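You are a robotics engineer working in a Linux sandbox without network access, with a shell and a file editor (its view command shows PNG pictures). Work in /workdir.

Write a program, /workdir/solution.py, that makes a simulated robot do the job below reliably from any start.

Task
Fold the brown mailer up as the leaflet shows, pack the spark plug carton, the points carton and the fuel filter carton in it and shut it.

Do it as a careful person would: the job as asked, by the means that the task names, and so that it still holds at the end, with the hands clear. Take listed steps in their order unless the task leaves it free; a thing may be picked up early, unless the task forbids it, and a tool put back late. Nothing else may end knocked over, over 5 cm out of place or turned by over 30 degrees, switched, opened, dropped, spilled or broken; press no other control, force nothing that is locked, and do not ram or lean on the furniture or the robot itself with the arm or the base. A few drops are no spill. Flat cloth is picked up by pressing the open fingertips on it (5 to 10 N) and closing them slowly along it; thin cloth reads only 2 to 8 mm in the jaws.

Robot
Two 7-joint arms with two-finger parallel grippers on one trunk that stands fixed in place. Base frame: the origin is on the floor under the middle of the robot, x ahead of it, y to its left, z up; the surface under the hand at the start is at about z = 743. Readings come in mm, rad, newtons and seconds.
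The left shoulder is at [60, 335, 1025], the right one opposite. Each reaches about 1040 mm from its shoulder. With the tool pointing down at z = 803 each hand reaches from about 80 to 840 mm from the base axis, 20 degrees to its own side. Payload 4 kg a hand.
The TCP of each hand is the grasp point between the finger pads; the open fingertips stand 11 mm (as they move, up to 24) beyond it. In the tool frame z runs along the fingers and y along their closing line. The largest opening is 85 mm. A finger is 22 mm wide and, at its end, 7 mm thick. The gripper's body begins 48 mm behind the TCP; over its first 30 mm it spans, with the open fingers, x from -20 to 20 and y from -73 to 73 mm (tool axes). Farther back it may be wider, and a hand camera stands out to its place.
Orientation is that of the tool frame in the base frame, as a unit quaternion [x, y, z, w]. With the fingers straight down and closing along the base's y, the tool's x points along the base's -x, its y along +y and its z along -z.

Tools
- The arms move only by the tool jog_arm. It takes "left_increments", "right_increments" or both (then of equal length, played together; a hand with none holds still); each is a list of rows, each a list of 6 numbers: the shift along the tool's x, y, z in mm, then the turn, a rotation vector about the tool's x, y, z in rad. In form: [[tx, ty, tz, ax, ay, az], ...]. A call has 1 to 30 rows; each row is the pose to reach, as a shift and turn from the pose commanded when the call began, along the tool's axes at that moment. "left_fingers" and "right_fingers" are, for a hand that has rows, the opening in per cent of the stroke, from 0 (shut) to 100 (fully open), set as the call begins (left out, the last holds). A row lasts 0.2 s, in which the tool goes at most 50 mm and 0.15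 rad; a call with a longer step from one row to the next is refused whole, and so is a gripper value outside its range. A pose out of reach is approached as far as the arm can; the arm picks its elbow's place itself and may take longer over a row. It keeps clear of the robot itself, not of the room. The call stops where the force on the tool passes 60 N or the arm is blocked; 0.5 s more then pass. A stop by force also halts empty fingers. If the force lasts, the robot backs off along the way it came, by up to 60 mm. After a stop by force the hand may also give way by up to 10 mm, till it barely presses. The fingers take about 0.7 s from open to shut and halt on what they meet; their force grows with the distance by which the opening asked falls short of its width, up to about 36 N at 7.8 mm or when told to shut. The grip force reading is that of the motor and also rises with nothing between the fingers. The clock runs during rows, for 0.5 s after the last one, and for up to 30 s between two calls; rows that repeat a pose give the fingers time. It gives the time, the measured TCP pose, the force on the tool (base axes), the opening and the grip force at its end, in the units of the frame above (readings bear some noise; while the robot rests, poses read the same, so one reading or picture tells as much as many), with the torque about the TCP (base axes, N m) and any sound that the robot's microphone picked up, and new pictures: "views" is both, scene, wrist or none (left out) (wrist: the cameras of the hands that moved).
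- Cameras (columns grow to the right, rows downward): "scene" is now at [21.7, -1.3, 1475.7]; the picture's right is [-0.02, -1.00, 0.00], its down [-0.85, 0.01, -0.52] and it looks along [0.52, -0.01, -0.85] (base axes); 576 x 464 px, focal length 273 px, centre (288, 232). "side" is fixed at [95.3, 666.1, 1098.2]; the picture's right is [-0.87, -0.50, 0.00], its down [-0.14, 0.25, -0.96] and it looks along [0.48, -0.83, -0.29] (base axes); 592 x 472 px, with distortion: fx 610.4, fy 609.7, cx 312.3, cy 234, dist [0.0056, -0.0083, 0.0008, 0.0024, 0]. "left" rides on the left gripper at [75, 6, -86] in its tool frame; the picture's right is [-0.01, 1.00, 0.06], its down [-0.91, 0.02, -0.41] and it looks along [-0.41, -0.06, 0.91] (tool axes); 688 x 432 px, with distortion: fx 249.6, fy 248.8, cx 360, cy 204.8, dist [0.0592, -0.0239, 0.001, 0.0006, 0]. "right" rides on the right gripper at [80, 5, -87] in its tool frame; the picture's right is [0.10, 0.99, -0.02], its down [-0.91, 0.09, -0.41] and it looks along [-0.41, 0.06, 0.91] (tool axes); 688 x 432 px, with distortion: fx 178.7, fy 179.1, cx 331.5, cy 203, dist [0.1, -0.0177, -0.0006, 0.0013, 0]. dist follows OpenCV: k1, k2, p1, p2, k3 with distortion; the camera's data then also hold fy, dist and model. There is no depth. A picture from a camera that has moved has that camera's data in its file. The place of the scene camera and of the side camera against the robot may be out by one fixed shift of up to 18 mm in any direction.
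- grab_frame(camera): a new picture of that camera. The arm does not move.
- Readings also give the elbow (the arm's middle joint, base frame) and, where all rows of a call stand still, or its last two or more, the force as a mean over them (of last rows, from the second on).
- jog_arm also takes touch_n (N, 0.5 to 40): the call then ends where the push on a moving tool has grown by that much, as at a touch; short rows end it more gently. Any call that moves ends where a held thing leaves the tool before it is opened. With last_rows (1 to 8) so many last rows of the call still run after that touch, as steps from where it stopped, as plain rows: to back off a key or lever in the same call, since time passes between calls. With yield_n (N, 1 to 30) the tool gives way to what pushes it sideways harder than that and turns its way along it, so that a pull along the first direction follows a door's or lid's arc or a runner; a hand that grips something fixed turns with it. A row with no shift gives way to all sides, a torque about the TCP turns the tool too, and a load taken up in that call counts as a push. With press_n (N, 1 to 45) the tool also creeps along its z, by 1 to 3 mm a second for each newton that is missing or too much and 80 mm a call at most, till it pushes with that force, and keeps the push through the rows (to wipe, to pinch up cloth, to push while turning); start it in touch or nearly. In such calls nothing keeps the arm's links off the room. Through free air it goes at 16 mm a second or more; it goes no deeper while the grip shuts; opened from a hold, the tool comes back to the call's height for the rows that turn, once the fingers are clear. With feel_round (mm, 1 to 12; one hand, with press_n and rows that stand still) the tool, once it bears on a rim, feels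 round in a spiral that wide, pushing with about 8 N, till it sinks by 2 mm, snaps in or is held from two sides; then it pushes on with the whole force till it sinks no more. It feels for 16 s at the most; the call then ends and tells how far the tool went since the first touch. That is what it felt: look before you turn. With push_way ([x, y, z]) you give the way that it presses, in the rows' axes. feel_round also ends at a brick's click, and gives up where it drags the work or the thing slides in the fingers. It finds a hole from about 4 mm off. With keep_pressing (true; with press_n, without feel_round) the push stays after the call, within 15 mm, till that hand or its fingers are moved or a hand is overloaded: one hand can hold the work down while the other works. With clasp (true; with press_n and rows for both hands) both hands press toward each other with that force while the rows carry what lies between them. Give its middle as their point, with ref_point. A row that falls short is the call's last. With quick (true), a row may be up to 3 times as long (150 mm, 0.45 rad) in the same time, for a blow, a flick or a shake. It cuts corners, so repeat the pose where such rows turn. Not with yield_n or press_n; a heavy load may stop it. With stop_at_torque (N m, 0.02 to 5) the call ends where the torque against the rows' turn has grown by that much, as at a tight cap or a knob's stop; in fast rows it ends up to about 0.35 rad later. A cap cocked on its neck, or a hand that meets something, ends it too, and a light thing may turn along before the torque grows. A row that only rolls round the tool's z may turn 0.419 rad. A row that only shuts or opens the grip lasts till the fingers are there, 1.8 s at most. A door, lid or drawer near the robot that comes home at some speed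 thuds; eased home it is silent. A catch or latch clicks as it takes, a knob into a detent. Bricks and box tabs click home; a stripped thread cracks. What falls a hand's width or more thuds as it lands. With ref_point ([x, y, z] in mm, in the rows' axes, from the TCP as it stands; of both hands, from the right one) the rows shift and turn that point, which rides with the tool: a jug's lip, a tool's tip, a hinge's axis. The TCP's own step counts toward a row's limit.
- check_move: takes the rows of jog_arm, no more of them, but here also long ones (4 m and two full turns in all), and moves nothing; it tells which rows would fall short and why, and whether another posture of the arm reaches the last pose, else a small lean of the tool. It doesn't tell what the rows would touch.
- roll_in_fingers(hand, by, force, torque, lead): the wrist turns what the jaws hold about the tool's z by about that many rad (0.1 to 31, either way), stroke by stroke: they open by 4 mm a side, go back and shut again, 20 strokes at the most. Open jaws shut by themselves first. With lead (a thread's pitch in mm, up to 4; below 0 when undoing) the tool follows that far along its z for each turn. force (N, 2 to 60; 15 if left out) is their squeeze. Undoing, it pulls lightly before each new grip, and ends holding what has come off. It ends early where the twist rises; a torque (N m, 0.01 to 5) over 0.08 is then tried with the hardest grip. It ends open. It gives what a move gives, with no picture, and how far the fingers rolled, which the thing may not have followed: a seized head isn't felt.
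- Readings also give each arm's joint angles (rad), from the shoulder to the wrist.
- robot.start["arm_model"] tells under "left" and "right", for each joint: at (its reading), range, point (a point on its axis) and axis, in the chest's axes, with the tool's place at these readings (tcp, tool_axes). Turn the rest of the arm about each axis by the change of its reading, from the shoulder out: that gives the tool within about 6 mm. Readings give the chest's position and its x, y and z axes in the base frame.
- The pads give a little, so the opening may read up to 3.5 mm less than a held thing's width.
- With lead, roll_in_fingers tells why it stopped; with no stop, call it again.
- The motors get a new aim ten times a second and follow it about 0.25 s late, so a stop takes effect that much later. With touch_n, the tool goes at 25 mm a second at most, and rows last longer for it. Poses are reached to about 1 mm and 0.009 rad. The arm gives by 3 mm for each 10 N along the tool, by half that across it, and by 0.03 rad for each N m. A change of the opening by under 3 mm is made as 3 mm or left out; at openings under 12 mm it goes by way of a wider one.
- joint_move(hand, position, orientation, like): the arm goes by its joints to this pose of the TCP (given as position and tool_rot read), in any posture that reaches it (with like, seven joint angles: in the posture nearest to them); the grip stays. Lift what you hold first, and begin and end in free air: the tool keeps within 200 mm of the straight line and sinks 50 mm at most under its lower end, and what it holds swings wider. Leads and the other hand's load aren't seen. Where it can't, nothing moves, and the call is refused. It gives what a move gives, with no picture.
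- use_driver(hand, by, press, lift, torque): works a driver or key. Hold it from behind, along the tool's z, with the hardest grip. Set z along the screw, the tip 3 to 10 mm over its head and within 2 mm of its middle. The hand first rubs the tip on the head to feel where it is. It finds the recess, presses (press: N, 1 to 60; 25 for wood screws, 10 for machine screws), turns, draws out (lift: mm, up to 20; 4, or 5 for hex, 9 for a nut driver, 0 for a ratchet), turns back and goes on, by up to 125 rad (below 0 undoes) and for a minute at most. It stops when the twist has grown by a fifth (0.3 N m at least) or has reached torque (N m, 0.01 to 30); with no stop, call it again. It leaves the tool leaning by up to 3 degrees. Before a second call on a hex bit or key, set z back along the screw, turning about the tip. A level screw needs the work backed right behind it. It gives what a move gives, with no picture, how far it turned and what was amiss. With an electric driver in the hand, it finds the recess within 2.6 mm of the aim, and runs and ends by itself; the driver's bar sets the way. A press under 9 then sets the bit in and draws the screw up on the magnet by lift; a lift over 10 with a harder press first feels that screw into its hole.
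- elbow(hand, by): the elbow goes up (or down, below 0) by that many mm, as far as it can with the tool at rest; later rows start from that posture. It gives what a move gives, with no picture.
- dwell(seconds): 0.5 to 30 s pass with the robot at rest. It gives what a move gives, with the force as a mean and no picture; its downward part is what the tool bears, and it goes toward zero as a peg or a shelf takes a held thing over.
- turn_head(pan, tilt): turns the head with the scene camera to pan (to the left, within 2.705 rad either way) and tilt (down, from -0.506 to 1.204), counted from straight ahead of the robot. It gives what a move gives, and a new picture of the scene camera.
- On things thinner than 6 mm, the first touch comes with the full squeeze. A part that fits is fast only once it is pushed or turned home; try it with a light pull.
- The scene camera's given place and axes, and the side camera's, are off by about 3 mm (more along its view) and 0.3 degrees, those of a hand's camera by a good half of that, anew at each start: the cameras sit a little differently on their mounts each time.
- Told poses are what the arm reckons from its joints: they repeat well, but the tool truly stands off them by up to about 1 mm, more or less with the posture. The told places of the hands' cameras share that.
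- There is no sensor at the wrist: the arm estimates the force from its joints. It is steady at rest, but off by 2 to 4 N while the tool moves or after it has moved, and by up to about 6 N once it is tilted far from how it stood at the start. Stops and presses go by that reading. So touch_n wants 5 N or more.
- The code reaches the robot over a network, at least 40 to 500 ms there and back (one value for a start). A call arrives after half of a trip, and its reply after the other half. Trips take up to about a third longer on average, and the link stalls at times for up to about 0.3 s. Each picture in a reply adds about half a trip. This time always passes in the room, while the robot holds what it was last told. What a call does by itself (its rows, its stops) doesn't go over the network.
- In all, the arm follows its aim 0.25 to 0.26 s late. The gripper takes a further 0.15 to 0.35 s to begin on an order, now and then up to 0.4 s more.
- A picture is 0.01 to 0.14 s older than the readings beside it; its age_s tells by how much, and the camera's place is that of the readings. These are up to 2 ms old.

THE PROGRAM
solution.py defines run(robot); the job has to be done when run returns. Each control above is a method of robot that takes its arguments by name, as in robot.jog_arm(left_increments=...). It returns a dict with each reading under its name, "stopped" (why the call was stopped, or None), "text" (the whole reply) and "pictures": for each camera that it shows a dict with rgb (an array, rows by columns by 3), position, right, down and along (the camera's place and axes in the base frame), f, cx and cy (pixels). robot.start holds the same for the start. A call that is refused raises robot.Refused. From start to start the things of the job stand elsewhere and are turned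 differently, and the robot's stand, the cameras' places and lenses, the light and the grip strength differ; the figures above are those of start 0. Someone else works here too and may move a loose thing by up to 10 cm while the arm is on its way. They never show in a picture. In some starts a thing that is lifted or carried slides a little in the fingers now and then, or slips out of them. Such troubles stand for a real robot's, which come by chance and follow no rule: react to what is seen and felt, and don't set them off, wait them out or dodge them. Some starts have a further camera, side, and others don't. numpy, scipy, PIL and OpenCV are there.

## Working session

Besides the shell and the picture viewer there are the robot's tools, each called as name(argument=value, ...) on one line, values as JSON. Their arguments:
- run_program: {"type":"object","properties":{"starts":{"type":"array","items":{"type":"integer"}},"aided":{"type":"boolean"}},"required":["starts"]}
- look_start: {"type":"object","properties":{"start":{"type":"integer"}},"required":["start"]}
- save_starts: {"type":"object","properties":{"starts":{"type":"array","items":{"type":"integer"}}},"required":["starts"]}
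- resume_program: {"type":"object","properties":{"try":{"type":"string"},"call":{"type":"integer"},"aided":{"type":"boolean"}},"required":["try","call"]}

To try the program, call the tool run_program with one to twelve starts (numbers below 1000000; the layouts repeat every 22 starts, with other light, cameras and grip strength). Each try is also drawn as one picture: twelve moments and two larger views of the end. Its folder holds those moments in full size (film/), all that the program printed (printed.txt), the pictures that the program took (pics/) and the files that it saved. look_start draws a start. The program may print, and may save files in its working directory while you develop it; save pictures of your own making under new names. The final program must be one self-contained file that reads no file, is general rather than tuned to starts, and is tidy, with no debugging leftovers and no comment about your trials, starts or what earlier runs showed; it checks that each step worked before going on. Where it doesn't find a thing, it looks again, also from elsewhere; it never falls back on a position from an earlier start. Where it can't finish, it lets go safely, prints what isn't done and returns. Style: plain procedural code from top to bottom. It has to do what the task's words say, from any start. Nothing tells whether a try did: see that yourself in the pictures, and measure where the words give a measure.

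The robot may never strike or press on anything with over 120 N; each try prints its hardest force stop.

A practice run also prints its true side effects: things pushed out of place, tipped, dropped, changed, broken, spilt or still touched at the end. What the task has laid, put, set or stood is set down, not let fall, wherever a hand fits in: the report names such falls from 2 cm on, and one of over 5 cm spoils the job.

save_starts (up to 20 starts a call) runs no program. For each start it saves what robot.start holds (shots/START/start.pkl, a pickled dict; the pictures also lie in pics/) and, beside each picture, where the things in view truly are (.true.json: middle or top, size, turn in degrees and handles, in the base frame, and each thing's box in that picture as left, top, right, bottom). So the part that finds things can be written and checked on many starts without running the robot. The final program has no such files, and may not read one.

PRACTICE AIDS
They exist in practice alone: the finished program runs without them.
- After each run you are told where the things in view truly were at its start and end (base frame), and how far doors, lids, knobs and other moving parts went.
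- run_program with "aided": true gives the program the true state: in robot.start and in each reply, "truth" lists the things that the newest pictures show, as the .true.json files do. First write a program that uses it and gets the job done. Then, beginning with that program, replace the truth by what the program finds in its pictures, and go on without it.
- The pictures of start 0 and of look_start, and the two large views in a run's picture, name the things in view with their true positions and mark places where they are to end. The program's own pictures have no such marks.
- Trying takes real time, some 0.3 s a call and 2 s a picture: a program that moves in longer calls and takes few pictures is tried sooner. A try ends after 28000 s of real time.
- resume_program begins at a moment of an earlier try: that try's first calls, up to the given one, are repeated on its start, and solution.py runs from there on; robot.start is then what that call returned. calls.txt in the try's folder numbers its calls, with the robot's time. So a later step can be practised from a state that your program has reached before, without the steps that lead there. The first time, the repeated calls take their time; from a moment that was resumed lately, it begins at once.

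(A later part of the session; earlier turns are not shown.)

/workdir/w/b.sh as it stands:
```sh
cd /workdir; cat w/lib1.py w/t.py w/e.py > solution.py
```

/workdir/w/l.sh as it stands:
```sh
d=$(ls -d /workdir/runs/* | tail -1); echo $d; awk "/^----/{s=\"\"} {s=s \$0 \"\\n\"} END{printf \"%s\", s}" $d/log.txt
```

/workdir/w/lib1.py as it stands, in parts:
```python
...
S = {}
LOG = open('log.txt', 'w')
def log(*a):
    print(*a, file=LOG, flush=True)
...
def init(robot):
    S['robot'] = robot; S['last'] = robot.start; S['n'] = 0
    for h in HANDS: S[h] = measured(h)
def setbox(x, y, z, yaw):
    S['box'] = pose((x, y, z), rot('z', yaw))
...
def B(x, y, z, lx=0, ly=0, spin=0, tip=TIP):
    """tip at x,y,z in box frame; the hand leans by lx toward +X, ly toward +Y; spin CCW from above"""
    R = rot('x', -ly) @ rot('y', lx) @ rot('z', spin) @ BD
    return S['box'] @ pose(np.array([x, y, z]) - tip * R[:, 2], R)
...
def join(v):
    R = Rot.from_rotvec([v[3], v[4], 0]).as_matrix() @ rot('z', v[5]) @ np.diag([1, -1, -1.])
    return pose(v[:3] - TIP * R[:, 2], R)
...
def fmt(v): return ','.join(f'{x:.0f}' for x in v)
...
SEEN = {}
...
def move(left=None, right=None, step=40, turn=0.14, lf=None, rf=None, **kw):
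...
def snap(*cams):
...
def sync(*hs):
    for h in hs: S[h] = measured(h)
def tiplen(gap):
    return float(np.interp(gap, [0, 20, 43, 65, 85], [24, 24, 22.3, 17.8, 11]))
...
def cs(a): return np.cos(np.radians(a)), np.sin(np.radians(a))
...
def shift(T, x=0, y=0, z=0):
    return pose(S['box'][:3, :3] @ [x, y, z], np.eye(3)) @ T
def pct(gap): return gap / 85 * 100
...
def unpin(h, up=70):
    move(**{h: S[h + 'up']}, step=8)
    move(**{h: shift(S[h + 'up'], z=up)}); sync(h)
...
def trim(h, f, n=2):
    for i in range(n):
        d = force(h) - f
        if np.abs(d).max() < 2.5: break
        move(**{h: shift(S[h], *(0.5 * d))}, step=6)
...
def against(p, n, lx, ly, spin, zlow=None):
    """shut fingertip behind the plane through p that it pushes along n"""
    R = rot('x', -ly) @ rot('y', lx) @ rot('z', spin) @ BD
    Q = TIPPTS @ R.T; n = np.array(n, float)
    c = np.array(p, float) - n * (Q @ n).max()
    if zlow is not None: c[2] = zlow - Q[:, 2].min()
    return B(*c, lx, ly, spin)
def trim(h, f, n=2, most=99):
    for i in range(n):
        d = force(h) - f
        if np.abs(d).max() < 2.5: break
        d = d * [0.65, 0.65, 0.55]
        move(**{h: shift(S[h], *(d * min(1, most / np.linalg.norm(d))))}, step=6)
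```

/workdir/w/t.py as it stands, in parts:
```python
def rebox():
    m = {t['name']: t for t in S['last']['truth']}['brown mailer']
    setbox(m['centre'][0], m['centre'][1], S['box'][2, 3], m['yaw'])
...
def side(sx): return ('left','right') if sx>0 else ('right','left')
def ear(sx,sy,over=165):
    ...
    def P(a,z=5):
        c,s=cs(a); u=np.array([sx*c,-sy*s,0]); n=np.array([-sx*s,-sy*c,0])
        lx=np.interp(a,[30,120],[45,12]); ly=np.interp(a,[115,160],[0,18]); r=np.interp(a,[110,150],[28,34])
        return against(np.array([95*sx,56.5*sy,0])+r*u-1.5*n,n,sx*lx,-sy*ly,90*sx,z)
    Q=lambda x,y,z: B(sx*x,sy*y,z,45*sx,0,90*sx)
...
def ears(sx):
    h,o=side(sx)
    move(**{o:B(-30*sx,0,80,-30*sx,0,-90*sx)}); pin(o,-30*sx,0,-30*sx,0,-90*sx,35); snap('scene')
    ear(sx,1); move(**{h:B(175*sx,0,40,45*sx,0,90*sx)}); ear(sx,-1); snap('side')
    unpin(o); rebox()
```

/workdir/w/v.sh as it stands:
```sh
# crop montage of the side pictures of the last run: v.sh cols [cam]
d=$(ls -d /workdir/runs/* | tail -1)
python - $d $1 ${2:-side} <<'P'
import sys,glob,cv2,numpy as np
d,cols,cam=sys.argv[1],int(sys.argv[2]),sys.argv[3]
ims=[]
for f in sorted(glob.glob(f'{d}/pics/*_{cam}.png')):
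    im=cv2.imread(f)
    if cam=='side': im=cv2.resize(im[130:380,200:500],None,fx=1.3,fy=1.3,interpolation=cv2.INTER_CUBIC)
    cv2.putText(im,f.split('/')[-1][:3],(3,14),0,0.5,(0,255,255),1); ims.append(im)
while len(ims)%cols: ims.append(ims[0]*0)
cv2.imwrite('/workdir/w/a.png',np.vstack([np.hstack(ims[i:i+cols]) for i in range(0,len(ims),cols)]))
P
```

```bash
cd /workdir
cat > w/geo.py <<'E'
import numpy as np, cv2
from scipy.spatial.transform import Rotation as Rot
def _box(x0,x1,y0,y1,z0,z1,d=6):
    g=np.stack(np.meshgrid(*[np.linspace(a,b,max(2,int(abs(b-a)/d)+1)) for a,b in ((x0,x1),(y0,y1),(z0,z1))],indexing='ij'),-1)
    m=np.ones(g.shape[:3],bool); m[1:-1,1:-1,1:-1]=False
    return g[m]
def _link(a,b,r,w):
    a,b=np.array(a),np.array(b); P=[]
    for t in np.linspace(0,1,int(np.linalg.norm(b-a)/3)+2):
        for th in np.arange(8)*np.pi/4:
            for x in np.linspace(-w,w,5): P.append([x,*(a+(b-a)*t+r*np.array([np.cos(th),np.sin(th)]))])
    return np.array(P)
_C={}
def hand(gap):
    gap=round(gap)
    if gap in _C: return _C[gap]
    dy=37.6-(85-gap)/2; dz=np.sqrt(57.1**2-dy**2); th=np.arctan2(dz,dy)-np.arctan2(43,37.6)
    k=np.array([30.6,54.9-138]); j=k+[dy,dz]; c=k+[31.5*np.cos(th)+4.1*np.sin(th),31.5*np.sin(th)-4.1*np.cos(th)]
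    tip=j[1]+50.3; g=gap/2
    F={'pad':_box(-11,11,g,g+7,tip-37,tip,3),'back':_box(-8,8,g+7,g+13,tip-40,tip-7,3),'knuckle':_link(j,(g+9,tip-40),6,14),'outer':np.r_[_link(j,c,6,14),_link(c,k,7,8)],'inner':_link((12.7,61.4-138),(12.7+dy,61.4-138+dz),6,19.5)}
    H={}
    for n,P in F.items(): H[n+'+']=P; H[n+'-']=P*[1,-1,1]
    a=np.arange(32)*np.pi/16
    H['body']=np.array([[r*np.cos(t),r*np.sin(t),z] for t in a for z,r in [(z,38) for z in range(-135,-96,6)]+[(z,46) for z in range(-300,-135,8)]])
    H['palm']=_box(-28,28,-36,36,-97,-66); H['box']=_box(-56,-30,-18,18,-125,-82); H['cam']=_box(62,98,-16,26,-122,-84); H['white']=_box(35,82,-45,45,-157,-137)
    _C[gap]=H
    return H
def _hinge(p,ax,a):
    T=np.eye(4); R=Rot.from_rotvec(np.radians(a)*np.array(ax,float)).as_matrix(); p=np.array([*p,1.5]); T[:3,:3]=R; T[:3,3]=p-R@p
    return T
def rect(x0,x1,y0,y1): return [(x0,y0),(x1,y0),(x1,y1),(x0,y1)]
def panels(**A):
    g=lambda n: A.get(n,A.get(n[1:],0))
    P={'floor':(np.eye(4),rect(-98.2,98.2,-56.5,56.5))}
    Tf=_hinge((0,-56.5),(-1,0,0),g('front')); Tb=_hinge((0,56.5),(1,0,0),g('back')); Tl=Tb@_hinge((0,114.4),(1,0,0),g('lid'))
    P['front']=(Tf,rect(-95,95,-114.5,-56.5)); P['back']=(Tb,rect(-95,95,56.5,114.4)); P['lid']=(Tl,rect(-87,87,114.4,224))
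    P['tuck']=(Tl@_hinge((0,224),(1,0,0),g('tuck')),[(-82,224),(82,224),(82,256),(76,270),(62,276),(-62,276),(-76,270),(-82,256)])
    for n,s in (('R',1),('L',-1)):
        m=lambda Q,sy=1: [(s*x,sy*y) for x,y in Q]; ax=(0,-s,0); ear=[(95,59.5),(147,59.5),(147,96),(122,111),(95,112)]
        P[n+'fe']=(Tf@_hinge((95*s,0),ax,g(n+'fe')),m(ear,-1)); P[n+'be']=(Tb@_hinge((95*s,0),ax,g(n+'be')),m(ear))
        P[n+'wing']=(Tl@_hinge((87*s,0),ax,g(n+'wing')),m([(87,118),(102,122),(117,134),(136,164),(136,202),(87,218)]))
        To=_hinge((98.2*s,0),ax,g(n+'outer')); Tt=To@_hinge((156.3*s,0),ax,g(n+'top')); Ti=Tt@_hinge((163.1*s,0),ax,g(n+'inner'))
        P[n+'outer']=(To,m(rect(98.2,156.3,-58,58))); P[n+'top']=(Tt,m(rect(156.3,163.1,-56,56))); P[n+'inner']=(Ti,m([(163.1,-54),(219,-51),(219,51),(163.1,54)]))
    return P
def _dist(Q,poly):
    poly=np.array(poly,float); a=poly; b=np.roll(poly,-1,0); e=b-a; d=Q[:,None,:2]-a
    t=np.clip((d*e).sum(-1)/(e*e).sum(-1),0,1); dd=np.linalg.norm(d-t[...,None]*e,axis=-1).min(1)
    cr=e[:,0]*d[...,1]-e[:,1]*d[...,0]; dd[(cr>=0).all(1)|(cr<=0).all(1)]=0
    return np.hypot(dd,np.maximum(np.abs(Q[:,2]-1.5)-1.5,0))
def clear(T,gap,P,lim=12):
    out={}
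    for part,pts in hand(gap).items():
        W=pts@T[:3,:3].T+T[:3,3]
        if W[:,2].min()<out.get('table',(lim,))[0]: out['table']=(W[:,2].min(),part)
        for n,(U,poly) in P.items():
            d=_dist((W-U[:3,3])@U[:3,:3],poly).min()
            if d<out.get(n,(lim,))[0]: out[n]=(d,part)
    return ' '.join(f'{n}:{p}:{d:.0f}' for n,(d,p) in out.items())
def draw(items,P,axes=(0,2),lim=(-20,260,-10,230),s=1.6):
    im=np.full((int((lim[3]-lim[2])*s),int((lim[1]-lim[0])*s),3),255,np.uint8)
    uv=lambda W: np.c_[(W[:,axes[0]]-lim[0])*s,(lim[3]-W[:,axes[1]])*s].round().astype(np.int32)
    for T,gap in items:
        for part,pts in hand(gap).items():
            for u in uv(pts@T[:3,:3].T+T[:3,3]): cv2.circle(im,tuple(map(int,u)),1,(200,200,200) if part in('cam','white','box') else (90,90,90),-1)
    for n,(U,poly) in P.items():
        cv2.polylines(im,[uv(np.c_[poly,np.full(len(poly),1.5)]@U[:3,:3].T+U[:3,3])],True,(0,90,220),1)
    return im
E
cat > w/c1.py <<'E'
exec(open('/workdir/w/lib1.py').read().replace("'log.txt'","'/tmp/log.txt'")); from geo import *
setbox(0,0,0,0)
sx=1
for sy in (1,-1):
  for a in (0,15,30,45,60,75,90,105,120,135,150,165):
    c,s=cs(a); u=np.array([sx*c,-sy*s,0]); n=np.array([-sx*s,-sy*c,0])
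    lx=np.interp(a,[0,90,150],[45,28,5]); ly=np.interp(a,[30,150],[0,10]); r=np.interp(a,[110,150],[30,36]); sp=np.interp(a,[0,70],[90,0])
    T=against(np.array([95*sx,56.5*sy,0])+r*u-1.5*n,n,sx*lx,-sy*ly,sp*sx,5)
    print(sy,a,fmt(T[:3,3]+24*T[:3,2]),clear(T,0,panels(front=90,back=90,lid=-30,Rbe=a if sy>0 else 90,Rfe=-42 if sy>0 else a)))
E
cd w && python c1.py
```

```text
1 0 125,71,13 table:pad+:5 Rbe:back+:0 Router:pad+:6
1 15 128,63,14 table:pad-:5 Rbe:back+:0 Router:pad+:4
1 30 128,53,13 table:pad-:5 Rbe:back+:1 Router:pad-:2
1 45 125,45,12 table:pad-:5 Rbe:back+:1 Router:pad-:2
1 60 121,37,11 table:pad-:5 Rbe:back+:1 Router:pad-:2
1 75 114,31,9 table:pad-:5 Rbe:back+:1 Router:pad-:2
1 90 105,26,9 table:pad-:5 floor:pad+:8 Rbe:back+:0 Router:pad-:2
1 105 100,24,9 table:pad-:5 floor:pad+:5 Rbe:back+:1 Router:pad-:2
1 120 93,22,8 table:pad-:5 floor:pad-:2 Rbe:back+:1 Router:pad-:2
1 135 83,21,8 table:pad-:5 floor:pad-:2 Rbe:knuckle+:2 Router:back-:8
1 150 72,25,8 table:pad-:5 floor:pad-:2 Rbe:inner+:1
1 165 64,34,8 table:pad-:5 floor:pad-:2 back:inner-:8 Rbe:inner+:0 lid:inner-:11
-1 0 125,-71,13 table:pad+:5 Rfe:back-:0 Router:pad-:6
-1 15 128,-65,14 table:pad-:5 Rfe:back-:1 Router:pad-:4
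-1 30 128,-54,13 table:pad-:5 Rfe:pad-:0 Router:pad-:2
-1 45 125,-44,12 table:pad-:5 Rfe:pad+:0 Router:pad-:2
-1 60 121,-37,10 table:pad-:5 Rfe:pad+:0 Router:pad-:2
-1 75 114,-31,9 table:pad-:5 Rfe:back+:1 Router:pad-:2
-1 90 105,-26,9 table:pad-:5 floor:pad+:8 Rfe:back+:0 Router:pad-:2
-1 105 100,-24,9 table:pad-:5 floor:pad+:5 Rfe:back+:1 Router:pad-:2 Rbe:inner+:11
-1 120 93,-22,8 table:pad-:5 floor:pad-:2 Rfe:back+:1 Rbe:inner+:3 Router:pad-:2
-1 135 83,-21,8 table:pad-:5 floor:pad-:2 Rfe:knuckle+:2 Rbe:inner-:1 Router:back-:8
-1 150 72,-25,8 table:pad-:5 floor:pad-:2 Rfe:inner+:1 Rbe:inner-:7
-1 165 64,-34,8 table:pad-:5 floor:pad-:2 front:inner-:8 Rfe:inner+:0
```

```bash
cd /workdir && python - <<'E'
s=open('/workdir/w/t.py').read()
s=s.replace("lx=np.interp(a,[30,120],[45,12]); ly=np.interp(a,[115,160],[0,18]); r=np.interp(a,[110,150],[28,34])","lx=np.interp(a,[0,90,150],[45,28,5]); ly=np.interp(a,[30,120,160],[0,5,16]); r=np.interp(a,[110,150],[30,36]); sp=np.interp(a,[0,70],[90,0])").replace("-sy*ly,90*sx,z)","-sy*ly,sp*sx,z)")
s+="""def sidewall(sx):
    h,o=side(sx)
    W=lambda x,z: B(sx*(x+11),0,z,0,0,90*sx)
    move(**{h:[W(200,40),W(228,25)]}); sync(h); trim(o,[-7*sx,0,36])
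    move(**{h:W(228,0.3)},step=8)
    arc=lambda a,r=50: W(160+r*cs(a)[0],0.3+r*cs(a)[1])
    move(**{h:arc(0)},step=5)
    for A in ((10,20,30),(40,50,60),(70,80,90)):
        move(**{h:[arc(a) for a in A]},step=8)
    move(**{h:[W(165,75),W(235,70),B(sx*235,0,40,25*sx,0,0)]})
    L=lambda x,z,lx,g: F(sx*x,0,z,sx*lx,0,0,g,sx,7)
    A=lambda a,lx,g,r=100: L(98.2+r*cs(a)[0],1.5+r*cs(a)[1],lx,g)
    move(**{h:[L(225,12,25,0),L(203,12,25,0)]},step=10)
    move(**{h:[A(15,25,0),A(30,25,0)]},step=10)
    move(**{h:[A(45,20,0),A(60,12,0)]},step=10); snap('side')
    k='lf' if sx>0 else 'rf'
    move(**{h:[A(75,5,46),A(90,0,46),A(108,0,46)],k:pct(46)},step=12)
    for x,z in ((55,82),(48,64),(48,45),(48,27)):
        move(**{h:L(x,z,0,46)},step=8)
    snap('side')
    for g in (37,28,20,13,6):
        move(**{h:B(sx*(min(101-g/2,94.8)),0,27,0,0,0,tiplen(g)),k:pct(g)},step=3)
    snap('side')
    move(**{h:S[h],k:pct(30)}); move(**{h:shift(S[h],z=60)}); move(**{h:S[h],k:0})
"""
s=s.replace("snap('side')\n    unpin(o); rebox()","snap('side')")
open('/workdir/w/t.py','w').write(s)
E
cat > w/e.py <<'E'
def run(robot):
    init(robot); setbox(0,0,736,0); rebox()
    ears(-1); unpin('left'); rebox(); move(left=B(190,0,70,45,0,90));ears(1); log('----'); SEEN.clear(); rebox(); sidewall(1)
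E
sh w/b.sh
```

```text
(no output)
```

resume_program(try="026_start4", call=53, aided=true)

```text
start 4: the program ran to its end; ended at 243 s after 73 calls; force stops 0; side effects: spares box is still touched; picture: runs/028_start4/film.png
truly, at the start (base frame, mm): brown mailer middle [565.0, 68.0, 737.0], turned 99.0 degrees; spark plug carton middle [593.0, -357.0, 748.0], turned 99.0 degrees; brown mailer inside top [561.0, 67.0, 739.0], turned 99.0 degrees; points carton middle [671.0, 442.0, 748.0], turned 66.0 degrees; fuel filter carton middle [680.0, -217.0, 748.0], turned -134.0 degrees; brown mailer right wall top middle [540.0, 225.0, 737.0], turned to 0.0 degrees (shut 90.0, open 0.0); brown mailer right inner wall middle [535.0, 257.0, 737.0], turned to 0.0 degrees (shut 90.0, open 0.0); brown mailer right back ear middle [463.0, 173.0, 737.0], turned to 0.0 degrees (shut 90.0, open 0.0); brown mailer right outer wall middle [545.0, 193.0, 737.0], turned to -0.0 degrees (shut 90.0, open 0.0); brown mailer left inner wall middle [595.0, -122.0, 737.0], turned to 0.0 degrees (shut 90.0, open 0.0); brown mailer right lid wing middle [380.0, 148.0, 737.0], turned to 0.0 degrees (shut 90.0, open 0.0); brown mailer right front ear middle [629.0, 199.0, 737.0], turned to -0.0 degrees (shut 90.0, open 0.0); brown mailer left wall top middle [590.0, -90.0, 737.0], turned to 0.0 degrees (shut 90.0, open 0.0); brown mailer back wall middle [480.0, 54.0, 737.0], turned to -0.0 degrees (shut 90.0, open 0.0); brown mailer left outer wall middle [585.0, -58.0, 737.0], turned to -0.0 degrees (shut 90.0, open 0.0); brown mailer lid middle [397.0, 41.0, 737.0], turned to -0.0 degrees (shut 90.0, open 0.0)
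truly, at the end (base frame, mm): brown mailer middle [535.0, 31.0, 737.0], turned 92.0 degrees; spark plug carton middle [593.0, -357.0, 748.0], turned 99.0 degrees; brown mailer inside top [531.0, 31.0, 739.0], turned 92.0 degrees; points carton middle [671.0, 442.0, 748.0], turned 66.0 degrees; fuel filter carton middle [680.0, -217.0, 748.0], turned -134.0 degrees; brown mailer left front ear middle [571.0, -62.0, 767.0], turned to 91.4 degrees (shut 90.0, open 0.0); brown mailer left back ear middle [501.0, -64.0, 768.0], turned to 91.5 degrees (shut 90.0, open 0.0); brown mailer front wall middle [593.0, 33.0, 766.0], turned to 85.9 degrees (shut 90.0, open 0.0); brown mailer back wall middle [474.0, 29.0, 766.0], turned to 81.4 degrees (shut 90.0, open 0.0); brown mailer right back ear middle [496.0, 125.0, 768.0], turned to 90.5 degrees (shut 90.0, open 0.0); brown mailer right front ear middle [566.0, 127.0, 767.0], turned to 90.3 degrees (shut 90.0, open 0.0); brown mailer left outer wall middle [538.0, -97.0, 737.0], turned to 0.0 degrees (shut 90.0, open 0.0); brown mailer right lid wing middle [425.0, 136.0, 833.0], turned to 0.0 degrees (shut 90.0, open 0.0); brown mailer right outer wall middle [531.0, 158.0, 737.0], turned to 0.1 degrees (shut 90.0, open 0.0); brown mailer left wall top middle [539.0, -129.0, 737.0], turned to 0.1 degrees (shut 90.0, open 0.0); brown mailer right inner wall middle [529.0, 214.0, 758.0], turned to 45.5 degrees (shut 90.0, open 0.0)
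truly, parts that move: brown mailer right wall top turns from 90 (shut) to 0 (open) degrees: 0 at the start, 0 to 12.4 on the way, 0.5 at the end; brown mailer right inner wall turns from 90 (shut) to 0 (open) degrees: 0 at the start, 0 to 94.6 on the way, 45.5 at the end; brown mailer right back ear turns from 90 (shut) to 0 (open) degrees: 0 at the start, -43.5 to 162.2 on the way, 90.5 at the end; brown mailer right outer wall turns from 90 (shut) to 0 (open) degrees: -0 at the start, -0.1 to 6.2 on the way, 0.1 at the end; brown mailer left inner wall turns from 90 (shut) to 0 (open) degrees: 0 at the start, 0 to 0 on the way, -0 at the end; brown mailer right lid wing turns from 90 (shut) to 0 (open) degrees: 0 at the start, 0 to 0 on the way, 0 at the end; brown mailer right front ear turns from 90 (shut) to 0 (open) degrees: -0 at the start, -42.3 to 164.1 on the way, 90.3 at the end; brown mailer left wall top turns from 90 (shut) to 0 (open) degrees: 0 at the start, 0 to 0.1 on the way, 0.1 at the end
```

```bash
cd /workdir && sh w/l.sh; sh w/v.sh 3
```

```text
/workdir/runs/028_start4
----
46  l(238,1,24) F(0.6,-0.8,-1.3) g0  [535,31,737 y92 t0] back=81 front=86 Lbe=92 Lfe=91 Lwing=1 lid=-39
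47  r(-32,-0,8) F(-6.9,3.3,38.8) g0  [535,31,737 y92 t0] 
48  r(-31,-0,8) F(-5.1,-0.6,34.4) g0  [535,31,737 y92 t0] 
49  l(239,-1,1) F(-0.2,-2.1,-0.3) g0  [535,31,737 y92 t0] 
50  l(229,-0,0) F(10.9,-1.1,0.5) g0  [535,31,737 y92 t0] Rbe=91
51  l(224,-0,26) F(12.4,0.2,2.0) g0  [535,31,737 y92 t0] Rinner=13 Rtop=12
52  l(202,-0,49) F(10.0,4.0,13.4) g0  [535,31,737 y92 t0] Rfe=92 Rinner=57 Rtop=3
53  l(170,0,57) F(0.9,3.6,13.3) g0  [535,31,737 y92 t0] Rinner=95 Rtop=0
54  l(235,-1,40) F(1.1,-1.7,1.4) g0 EL379  [535,31,737 y92 t0] Rinner=46
55  l(209,-1,10) F(1.0,-1.7,0.0) g0 EL372  [535,31,737 y92 t0] 
56  l(191,-1,49) F(2.4,0.3,-0.9) g0 EL355  [535,31,737 y92 t0] Rinner=58 Router=6 Rtop=4
57  l(155,-2,87) F(1.5,-0.7,0.6) g0  [535,31,737 y92 t0] Rinner=46 Router=0 Rtop=0
    58 side [535,31,737 y92 t0] 
59  l(98,-1,94) F(0.1,-1.3,-1.3) g46  [535,31,737 y92 t0] 
60  l(85,-1,79) F(0.9,-1.0,0.1) g46  [535,31,737 y92 t0] 
61  l(79,-1,61) F(0.9,-1.0,0.3) g46  [535,31,737 y92 t0] 
62  l(79,-2,42) F(0.1,-1.4,-0.6) g46  [535,31,737 y92 t0] 
63  l(78,-1,24) F(-0.6,-2.4,0.1) g46  [535,31,737 y92 t0] 
    64 side [535,31,737 y92 t0] 
65  l(84,-1,25) F(-1.5,-1.3,0.0) g37  [535,31,737 y92 t0] 
66  l(88,-2,26) F(-1.4,-0.7,-0.2) g28  [535,31,737 y92 t0] 
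67  l(92,-1,27) F(-1.1,-0.9,-0.3) g20  [535,31,737 y92 t0] 
68  l(96,-1,26) F(-0.5,-0.6,0.4) g13  [535,31,737 y92 t0] 
69  l(96,-2,27) F(-0.6,-0.9,0.5) g7  [535,31,737 y92 t0] Rfe=90
    70 side [535,31,737 y92 t0] 
71  l(95,-1,27) F(-0.8,-0.9,0.2) g30  [535,31,737 y92 t0] 
72  l(95,-2,88) F(-1.1,-1.3,-1.5) g30  [535,31,737 y92 t0] 
73  l(96,-1,87) F(-0.5,-1.5,-0.7) g0  [535,31,737 y92 t0] 
```

```bash
cd /workdir && python - <<'E'
s=open('/workdir/w/t.py').read()
s=s.replace("arc=lambda a,r=50: W(160+r*cs(a)[0],0.3+r*cs(a)[1])","arc=lambda a: W(163+47*cs(a)[0],0.3+50*cs(a)[1])").replace("((10,20,30),(40,50,60),(70,80,90))","((10,20,30,40,50,60,70,78),)").replace("W(165,75),W(235,70)","W(177,70),W(235,65)").replace("L(203,12,25,0)","L(186,12,25,0)").replace("g,r=100","g,r=88")
s=s.replace("((55,82),(48,64)","((58,78),(49,64)")
open('/workdir/w/t.py','w').write(s)
E
cat > w/e.py <<'E'
def run(robot):
    init(robot); setbox(0,0,736,0); rebox()
    S['right']=shift(S['right'],z=-19); sidewall(1)
E
sh w/b.sh
```

```text
(no output)
```

resume_program(try="028_start4", call=98, aided=true)

```text
start 4: the program ran to its end; ended at 240 s after 26 calls; force stops 0; side effects: spares box is still touched; spares box right side is still touched; spares box right inner is still touched; picture: runs/029_start4/film.png
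truly, at the start (base frame, mm): brown mailer middle [565.0, 68.0, 737.0], turned 99.0 degrees; spark plug carton middle [593.0, -357.0, 748.0], turned 99.0 degrees; brown mailer inside top [561.0, 67.0, 739.0], turned 99.0 degrees; points carton middle [671.0, 442.0, 748.0], turned 66.0 degrees; fuel filter carton middle [680.0, -217.0, 748.0], turned -134.0 degrees; brown mailer right wall top middle [540.0, 225.0, 737.0], turned to 0.0 degrees (shut 90.0, open 0.0); brown mailer right inner wall middle [535.0, 257.0, 737.0], turned to 0.0 degrees (shut 90.0, open 0.0); brown mailer right back ear middle [463.0, 173.0, 737.0], turned to 0.0 degrees (shut 90.0, open 0.0); brown mailer right outer wall middle [545.0, 193.0, 737.0], turned to -0.0 degrees (shut 90.0, open 0.0); brown mailer left inner wall middle [595.0, -122.0, 737.0], turned to 0.0 degrees (shut 90.0, open 0.0); brown mailer right lid wing middle [380.0, 148.0, 737.0], turned to 0.0 degrees (shut 90.0, open 0.0); brown mailer right front ear middle [629.0, 199.0, 737.0], turned to -0.0 degrees (shut 90.0, open 0.0); brown mailer left wall top middle [590.0, -90.0, 737.0], turned to 0.0 degrees (shut 90.0, open 0.0); brown mailer back wall middle [480.0, 54.0, 737.0], turned to -0.0 degrees (shut 90.0, open 0.0); brown mailer left outer wall middle [585.0, -58.0, 737.0], turned to -0.0 degrees (shut 90.0, open 0.0); brown mailer lid middle [397.0, 41.0, 737.0], turned to -0.0 degrees (shut 90.0, open 0.0)
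truly, at the end (base frame, mm): brown mailer middle [530.0, 47.0, 763.0], turned 93.0 degrees; spark plug carton middle [593.0, -357.0, 748.0], turned 99.0 degrees; brown mailer inside top [526.0, 47.0, 764.0], turned 93.0 degrees; points carton middle [671.0, 442.0, 748.0], turned 66.0 degrees; fuel filter carton middle [680.0, -217.0, 748.0], turned -134.0 degrees; brown mailer right inner wall middle [527.0, 111.0, 833.0], turned to 124.7 degrees (shut 90.0, open 0.0); brown mailer right wall top middle [527.0, 132.0, 849.0], turned to 0.3 degrees (shut 90.0, open 0.0); brown mailer right outer wall middle [526.0, 138.0, 817.0], turned to 84.0 degrees (shut 90.0, open 0.0); brown mailer right front ear middle [560.0, 132.0, 816.0], turned to 91.7 degrees (shut 90.0, open 0.0); brown mailer right back ear middle [491.0, 130.0, 817.0], turned to 88.3 degrees (shut 90.0, open 0.0); brown mailer left front ear middle [568.0, -50.0, 767.0], turned to 91.2 degrees (shut 90.0, open 0.0); brown mailer left back ear middle [500.0, -53.0, 768.0], turned to 91.3 degrees (shut 90.0, open 0.0); brown mailer front wall middle [589.0, 43.0, 791.0], turned to 85.9 degrees (shut 90.0, open 0.0); brown mailer back wall middle [471.0, 37.0, 791.0], turned to 83.0 degrees (shut 90.0, open 0.0); brown mailer left outer wall middle [536.0, -77.0, 737.0], turned to 15.2 degrees (shut 90.0, open 0.0); brown mailer right lid wing middle [423.0, 122.0, 884.0], turned to 0.0 degrees (shut 90.0, open 0.0)
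truly, parts that move: brown mailer right wall top turns from 90 (shut) to 0 (open) degrees: 0 at the start, -2.7 to 13.3 on the way, 0.3 at the end; brown mailer right inner wall turns from 90 (shut) to 0 (open) degrees: 0 at the start, 0 to 137.5 on the way, 124.7 at the end; brown mailer right back ear turns from 90 (shut) to 0 (open) degrees: 0 at the start, -43.5 to 162.2 on the way, 88.3 at the end; brown mailer right outer wall turns from 90 (shut) to 0 (open) degrees: -0 at the start, -0 to 90.5 on the way, 84 at the end; brown mailer left inner wall turns from 90 (shut) to 0 (open) degrees: 0 at the start, 0 to 0 on the way, -0 at the end; brown mailer right lid wing turns from 90 (shut) to 0 (open) degrees: 0 at the start, 0 to 0 on the way, 0 at the end; brown mailer right front ear turns from 90 (shut) to 0 (open) degrees: -0 at the start, -42.3 to 164.1 on the way, 91.7 at the end; brown mailer left wall top turns from 90 (shut) to 0 (open) degrees: 0 at the start, 0 to 0.1 on the way, 0.1 at the end
```

```bash
cd /workdir && sh w/l.sh; sh w/v.sh 3
```

```text
/workdir/runs/029_start4
1  l(239,-0,25) F(0.6,-0.9,-1.1) g0  [535,31,737 y92 t0] back=81 front=86 Lbe=92 Lfe=91 Lwing=1 lid=-39
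2  r(-32,-0,8) F(-6.9,3.3,38.8) g0  [535,31,737 y92 t0] 
3  r(-32,-0,8) F(-6.6,-0.3,34.8) g0  [535,31,737 y92 t0] 
4  l(239,0,0) F(0.5,-0.9,0.3) g0  [535,31,737 y92 t0] 
5  l(229,0,0) F(10.4,-1.8,0.8) g0  [535,31,737 y92 t0] Rbe=91
6  l(183,-0,50) F(1.4,-0.4,0.7) g0  [535,31,737 y92 t0] Rfe=92 Rinner=67 Router=2 Rtop=12
7  l(235,-0,40) F(0.5,0.1,1.1) g0 EL379  [535,31,737 y92 t0] Rinner=30 Router=0 Rtop=-0
8  l(192,0,9) F(2.5,-2.1,0.7) g0 EL362  [535,31,737 y92 t0] Rinner=48 Router=2 Rtop=6
9  l(180,-0,42) F(1.6,-0.4,-0.3) g0  [535,31,737 y92 t0] Router=18
10  l(149,-0,77) F(2.6,-0.3,-0.7) g0  [535,31,737 y92 t0] Rinner=53 Router=40 Rtop=8
    11 side [535,31,737 y92 t0] 
12  l(100,0,83) F(1.1,-1.4,1.3) g46  [535,31,737 y92 t0] Rinner=57 Router=84 Rtop=10
13  l(88,-0,76) F(2.9,-1.4,1.6) g46  [535,31,737 y92 t0] Rinner=61 Router=90 Rtop=12
14  l(78,-1,62) F(1.5,-2.1,0.9) g46  [535,31,737 y92 t0] Rinner=81 Rtop=13
15  l(77,0,43) F(-1.0,-1.6,2.5) g46  [535,31,737 y92 t0] Rinner=106 Rtop=12
16  l(78,0,24) F(-0.2,-2.1,3.0) g46  [535,31,737 y92 t0] Rinner=122 Router=88 Rtop=9
    17 side [535,31,737 y92 t0] 
18  l(78,0,24) F(-6.3,-4.4,-1.5) g46  [535,31,737 y92 t0] Rbe=89 Rinner=130 Rtop=0
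19  l(81,1,23) F(-9.4,-3.2,-3.5) g45  [534,33,737 y92 t0] Rinner=132
20  l(83,2,23) F(-10.2,-3.2,-6.9) g43  [533,36,737 y92 t0] Rinner=134 Router=88
21  l(86,2,22) F(-12.2,-2.3,-7.9) g43  [532,38,737 y92 t0] Rinner=135
22  l(86,2,22) F(-12.7,-2.2,-7.6) g43  [532,38,737 y92 t0] Rtop=-0
    23 side [532,38,737 y92 t0] 
24  l(86,2,22) F(-1.6,-3.9,0.3) g42  [532,38,737 y92 t0] back=82 Rinner=138 Rtop=-3
25  l(84,5,72) F(-17.8,-4.2,-26.4) g49  [530,47,763 y93 t15] Louter=15 Rinner=125 Router=84 Rtop=0
26  l(84,5,72) F(-17.7,-4.1,-26.4) g49  [530,47,763 y93 t15] 
```

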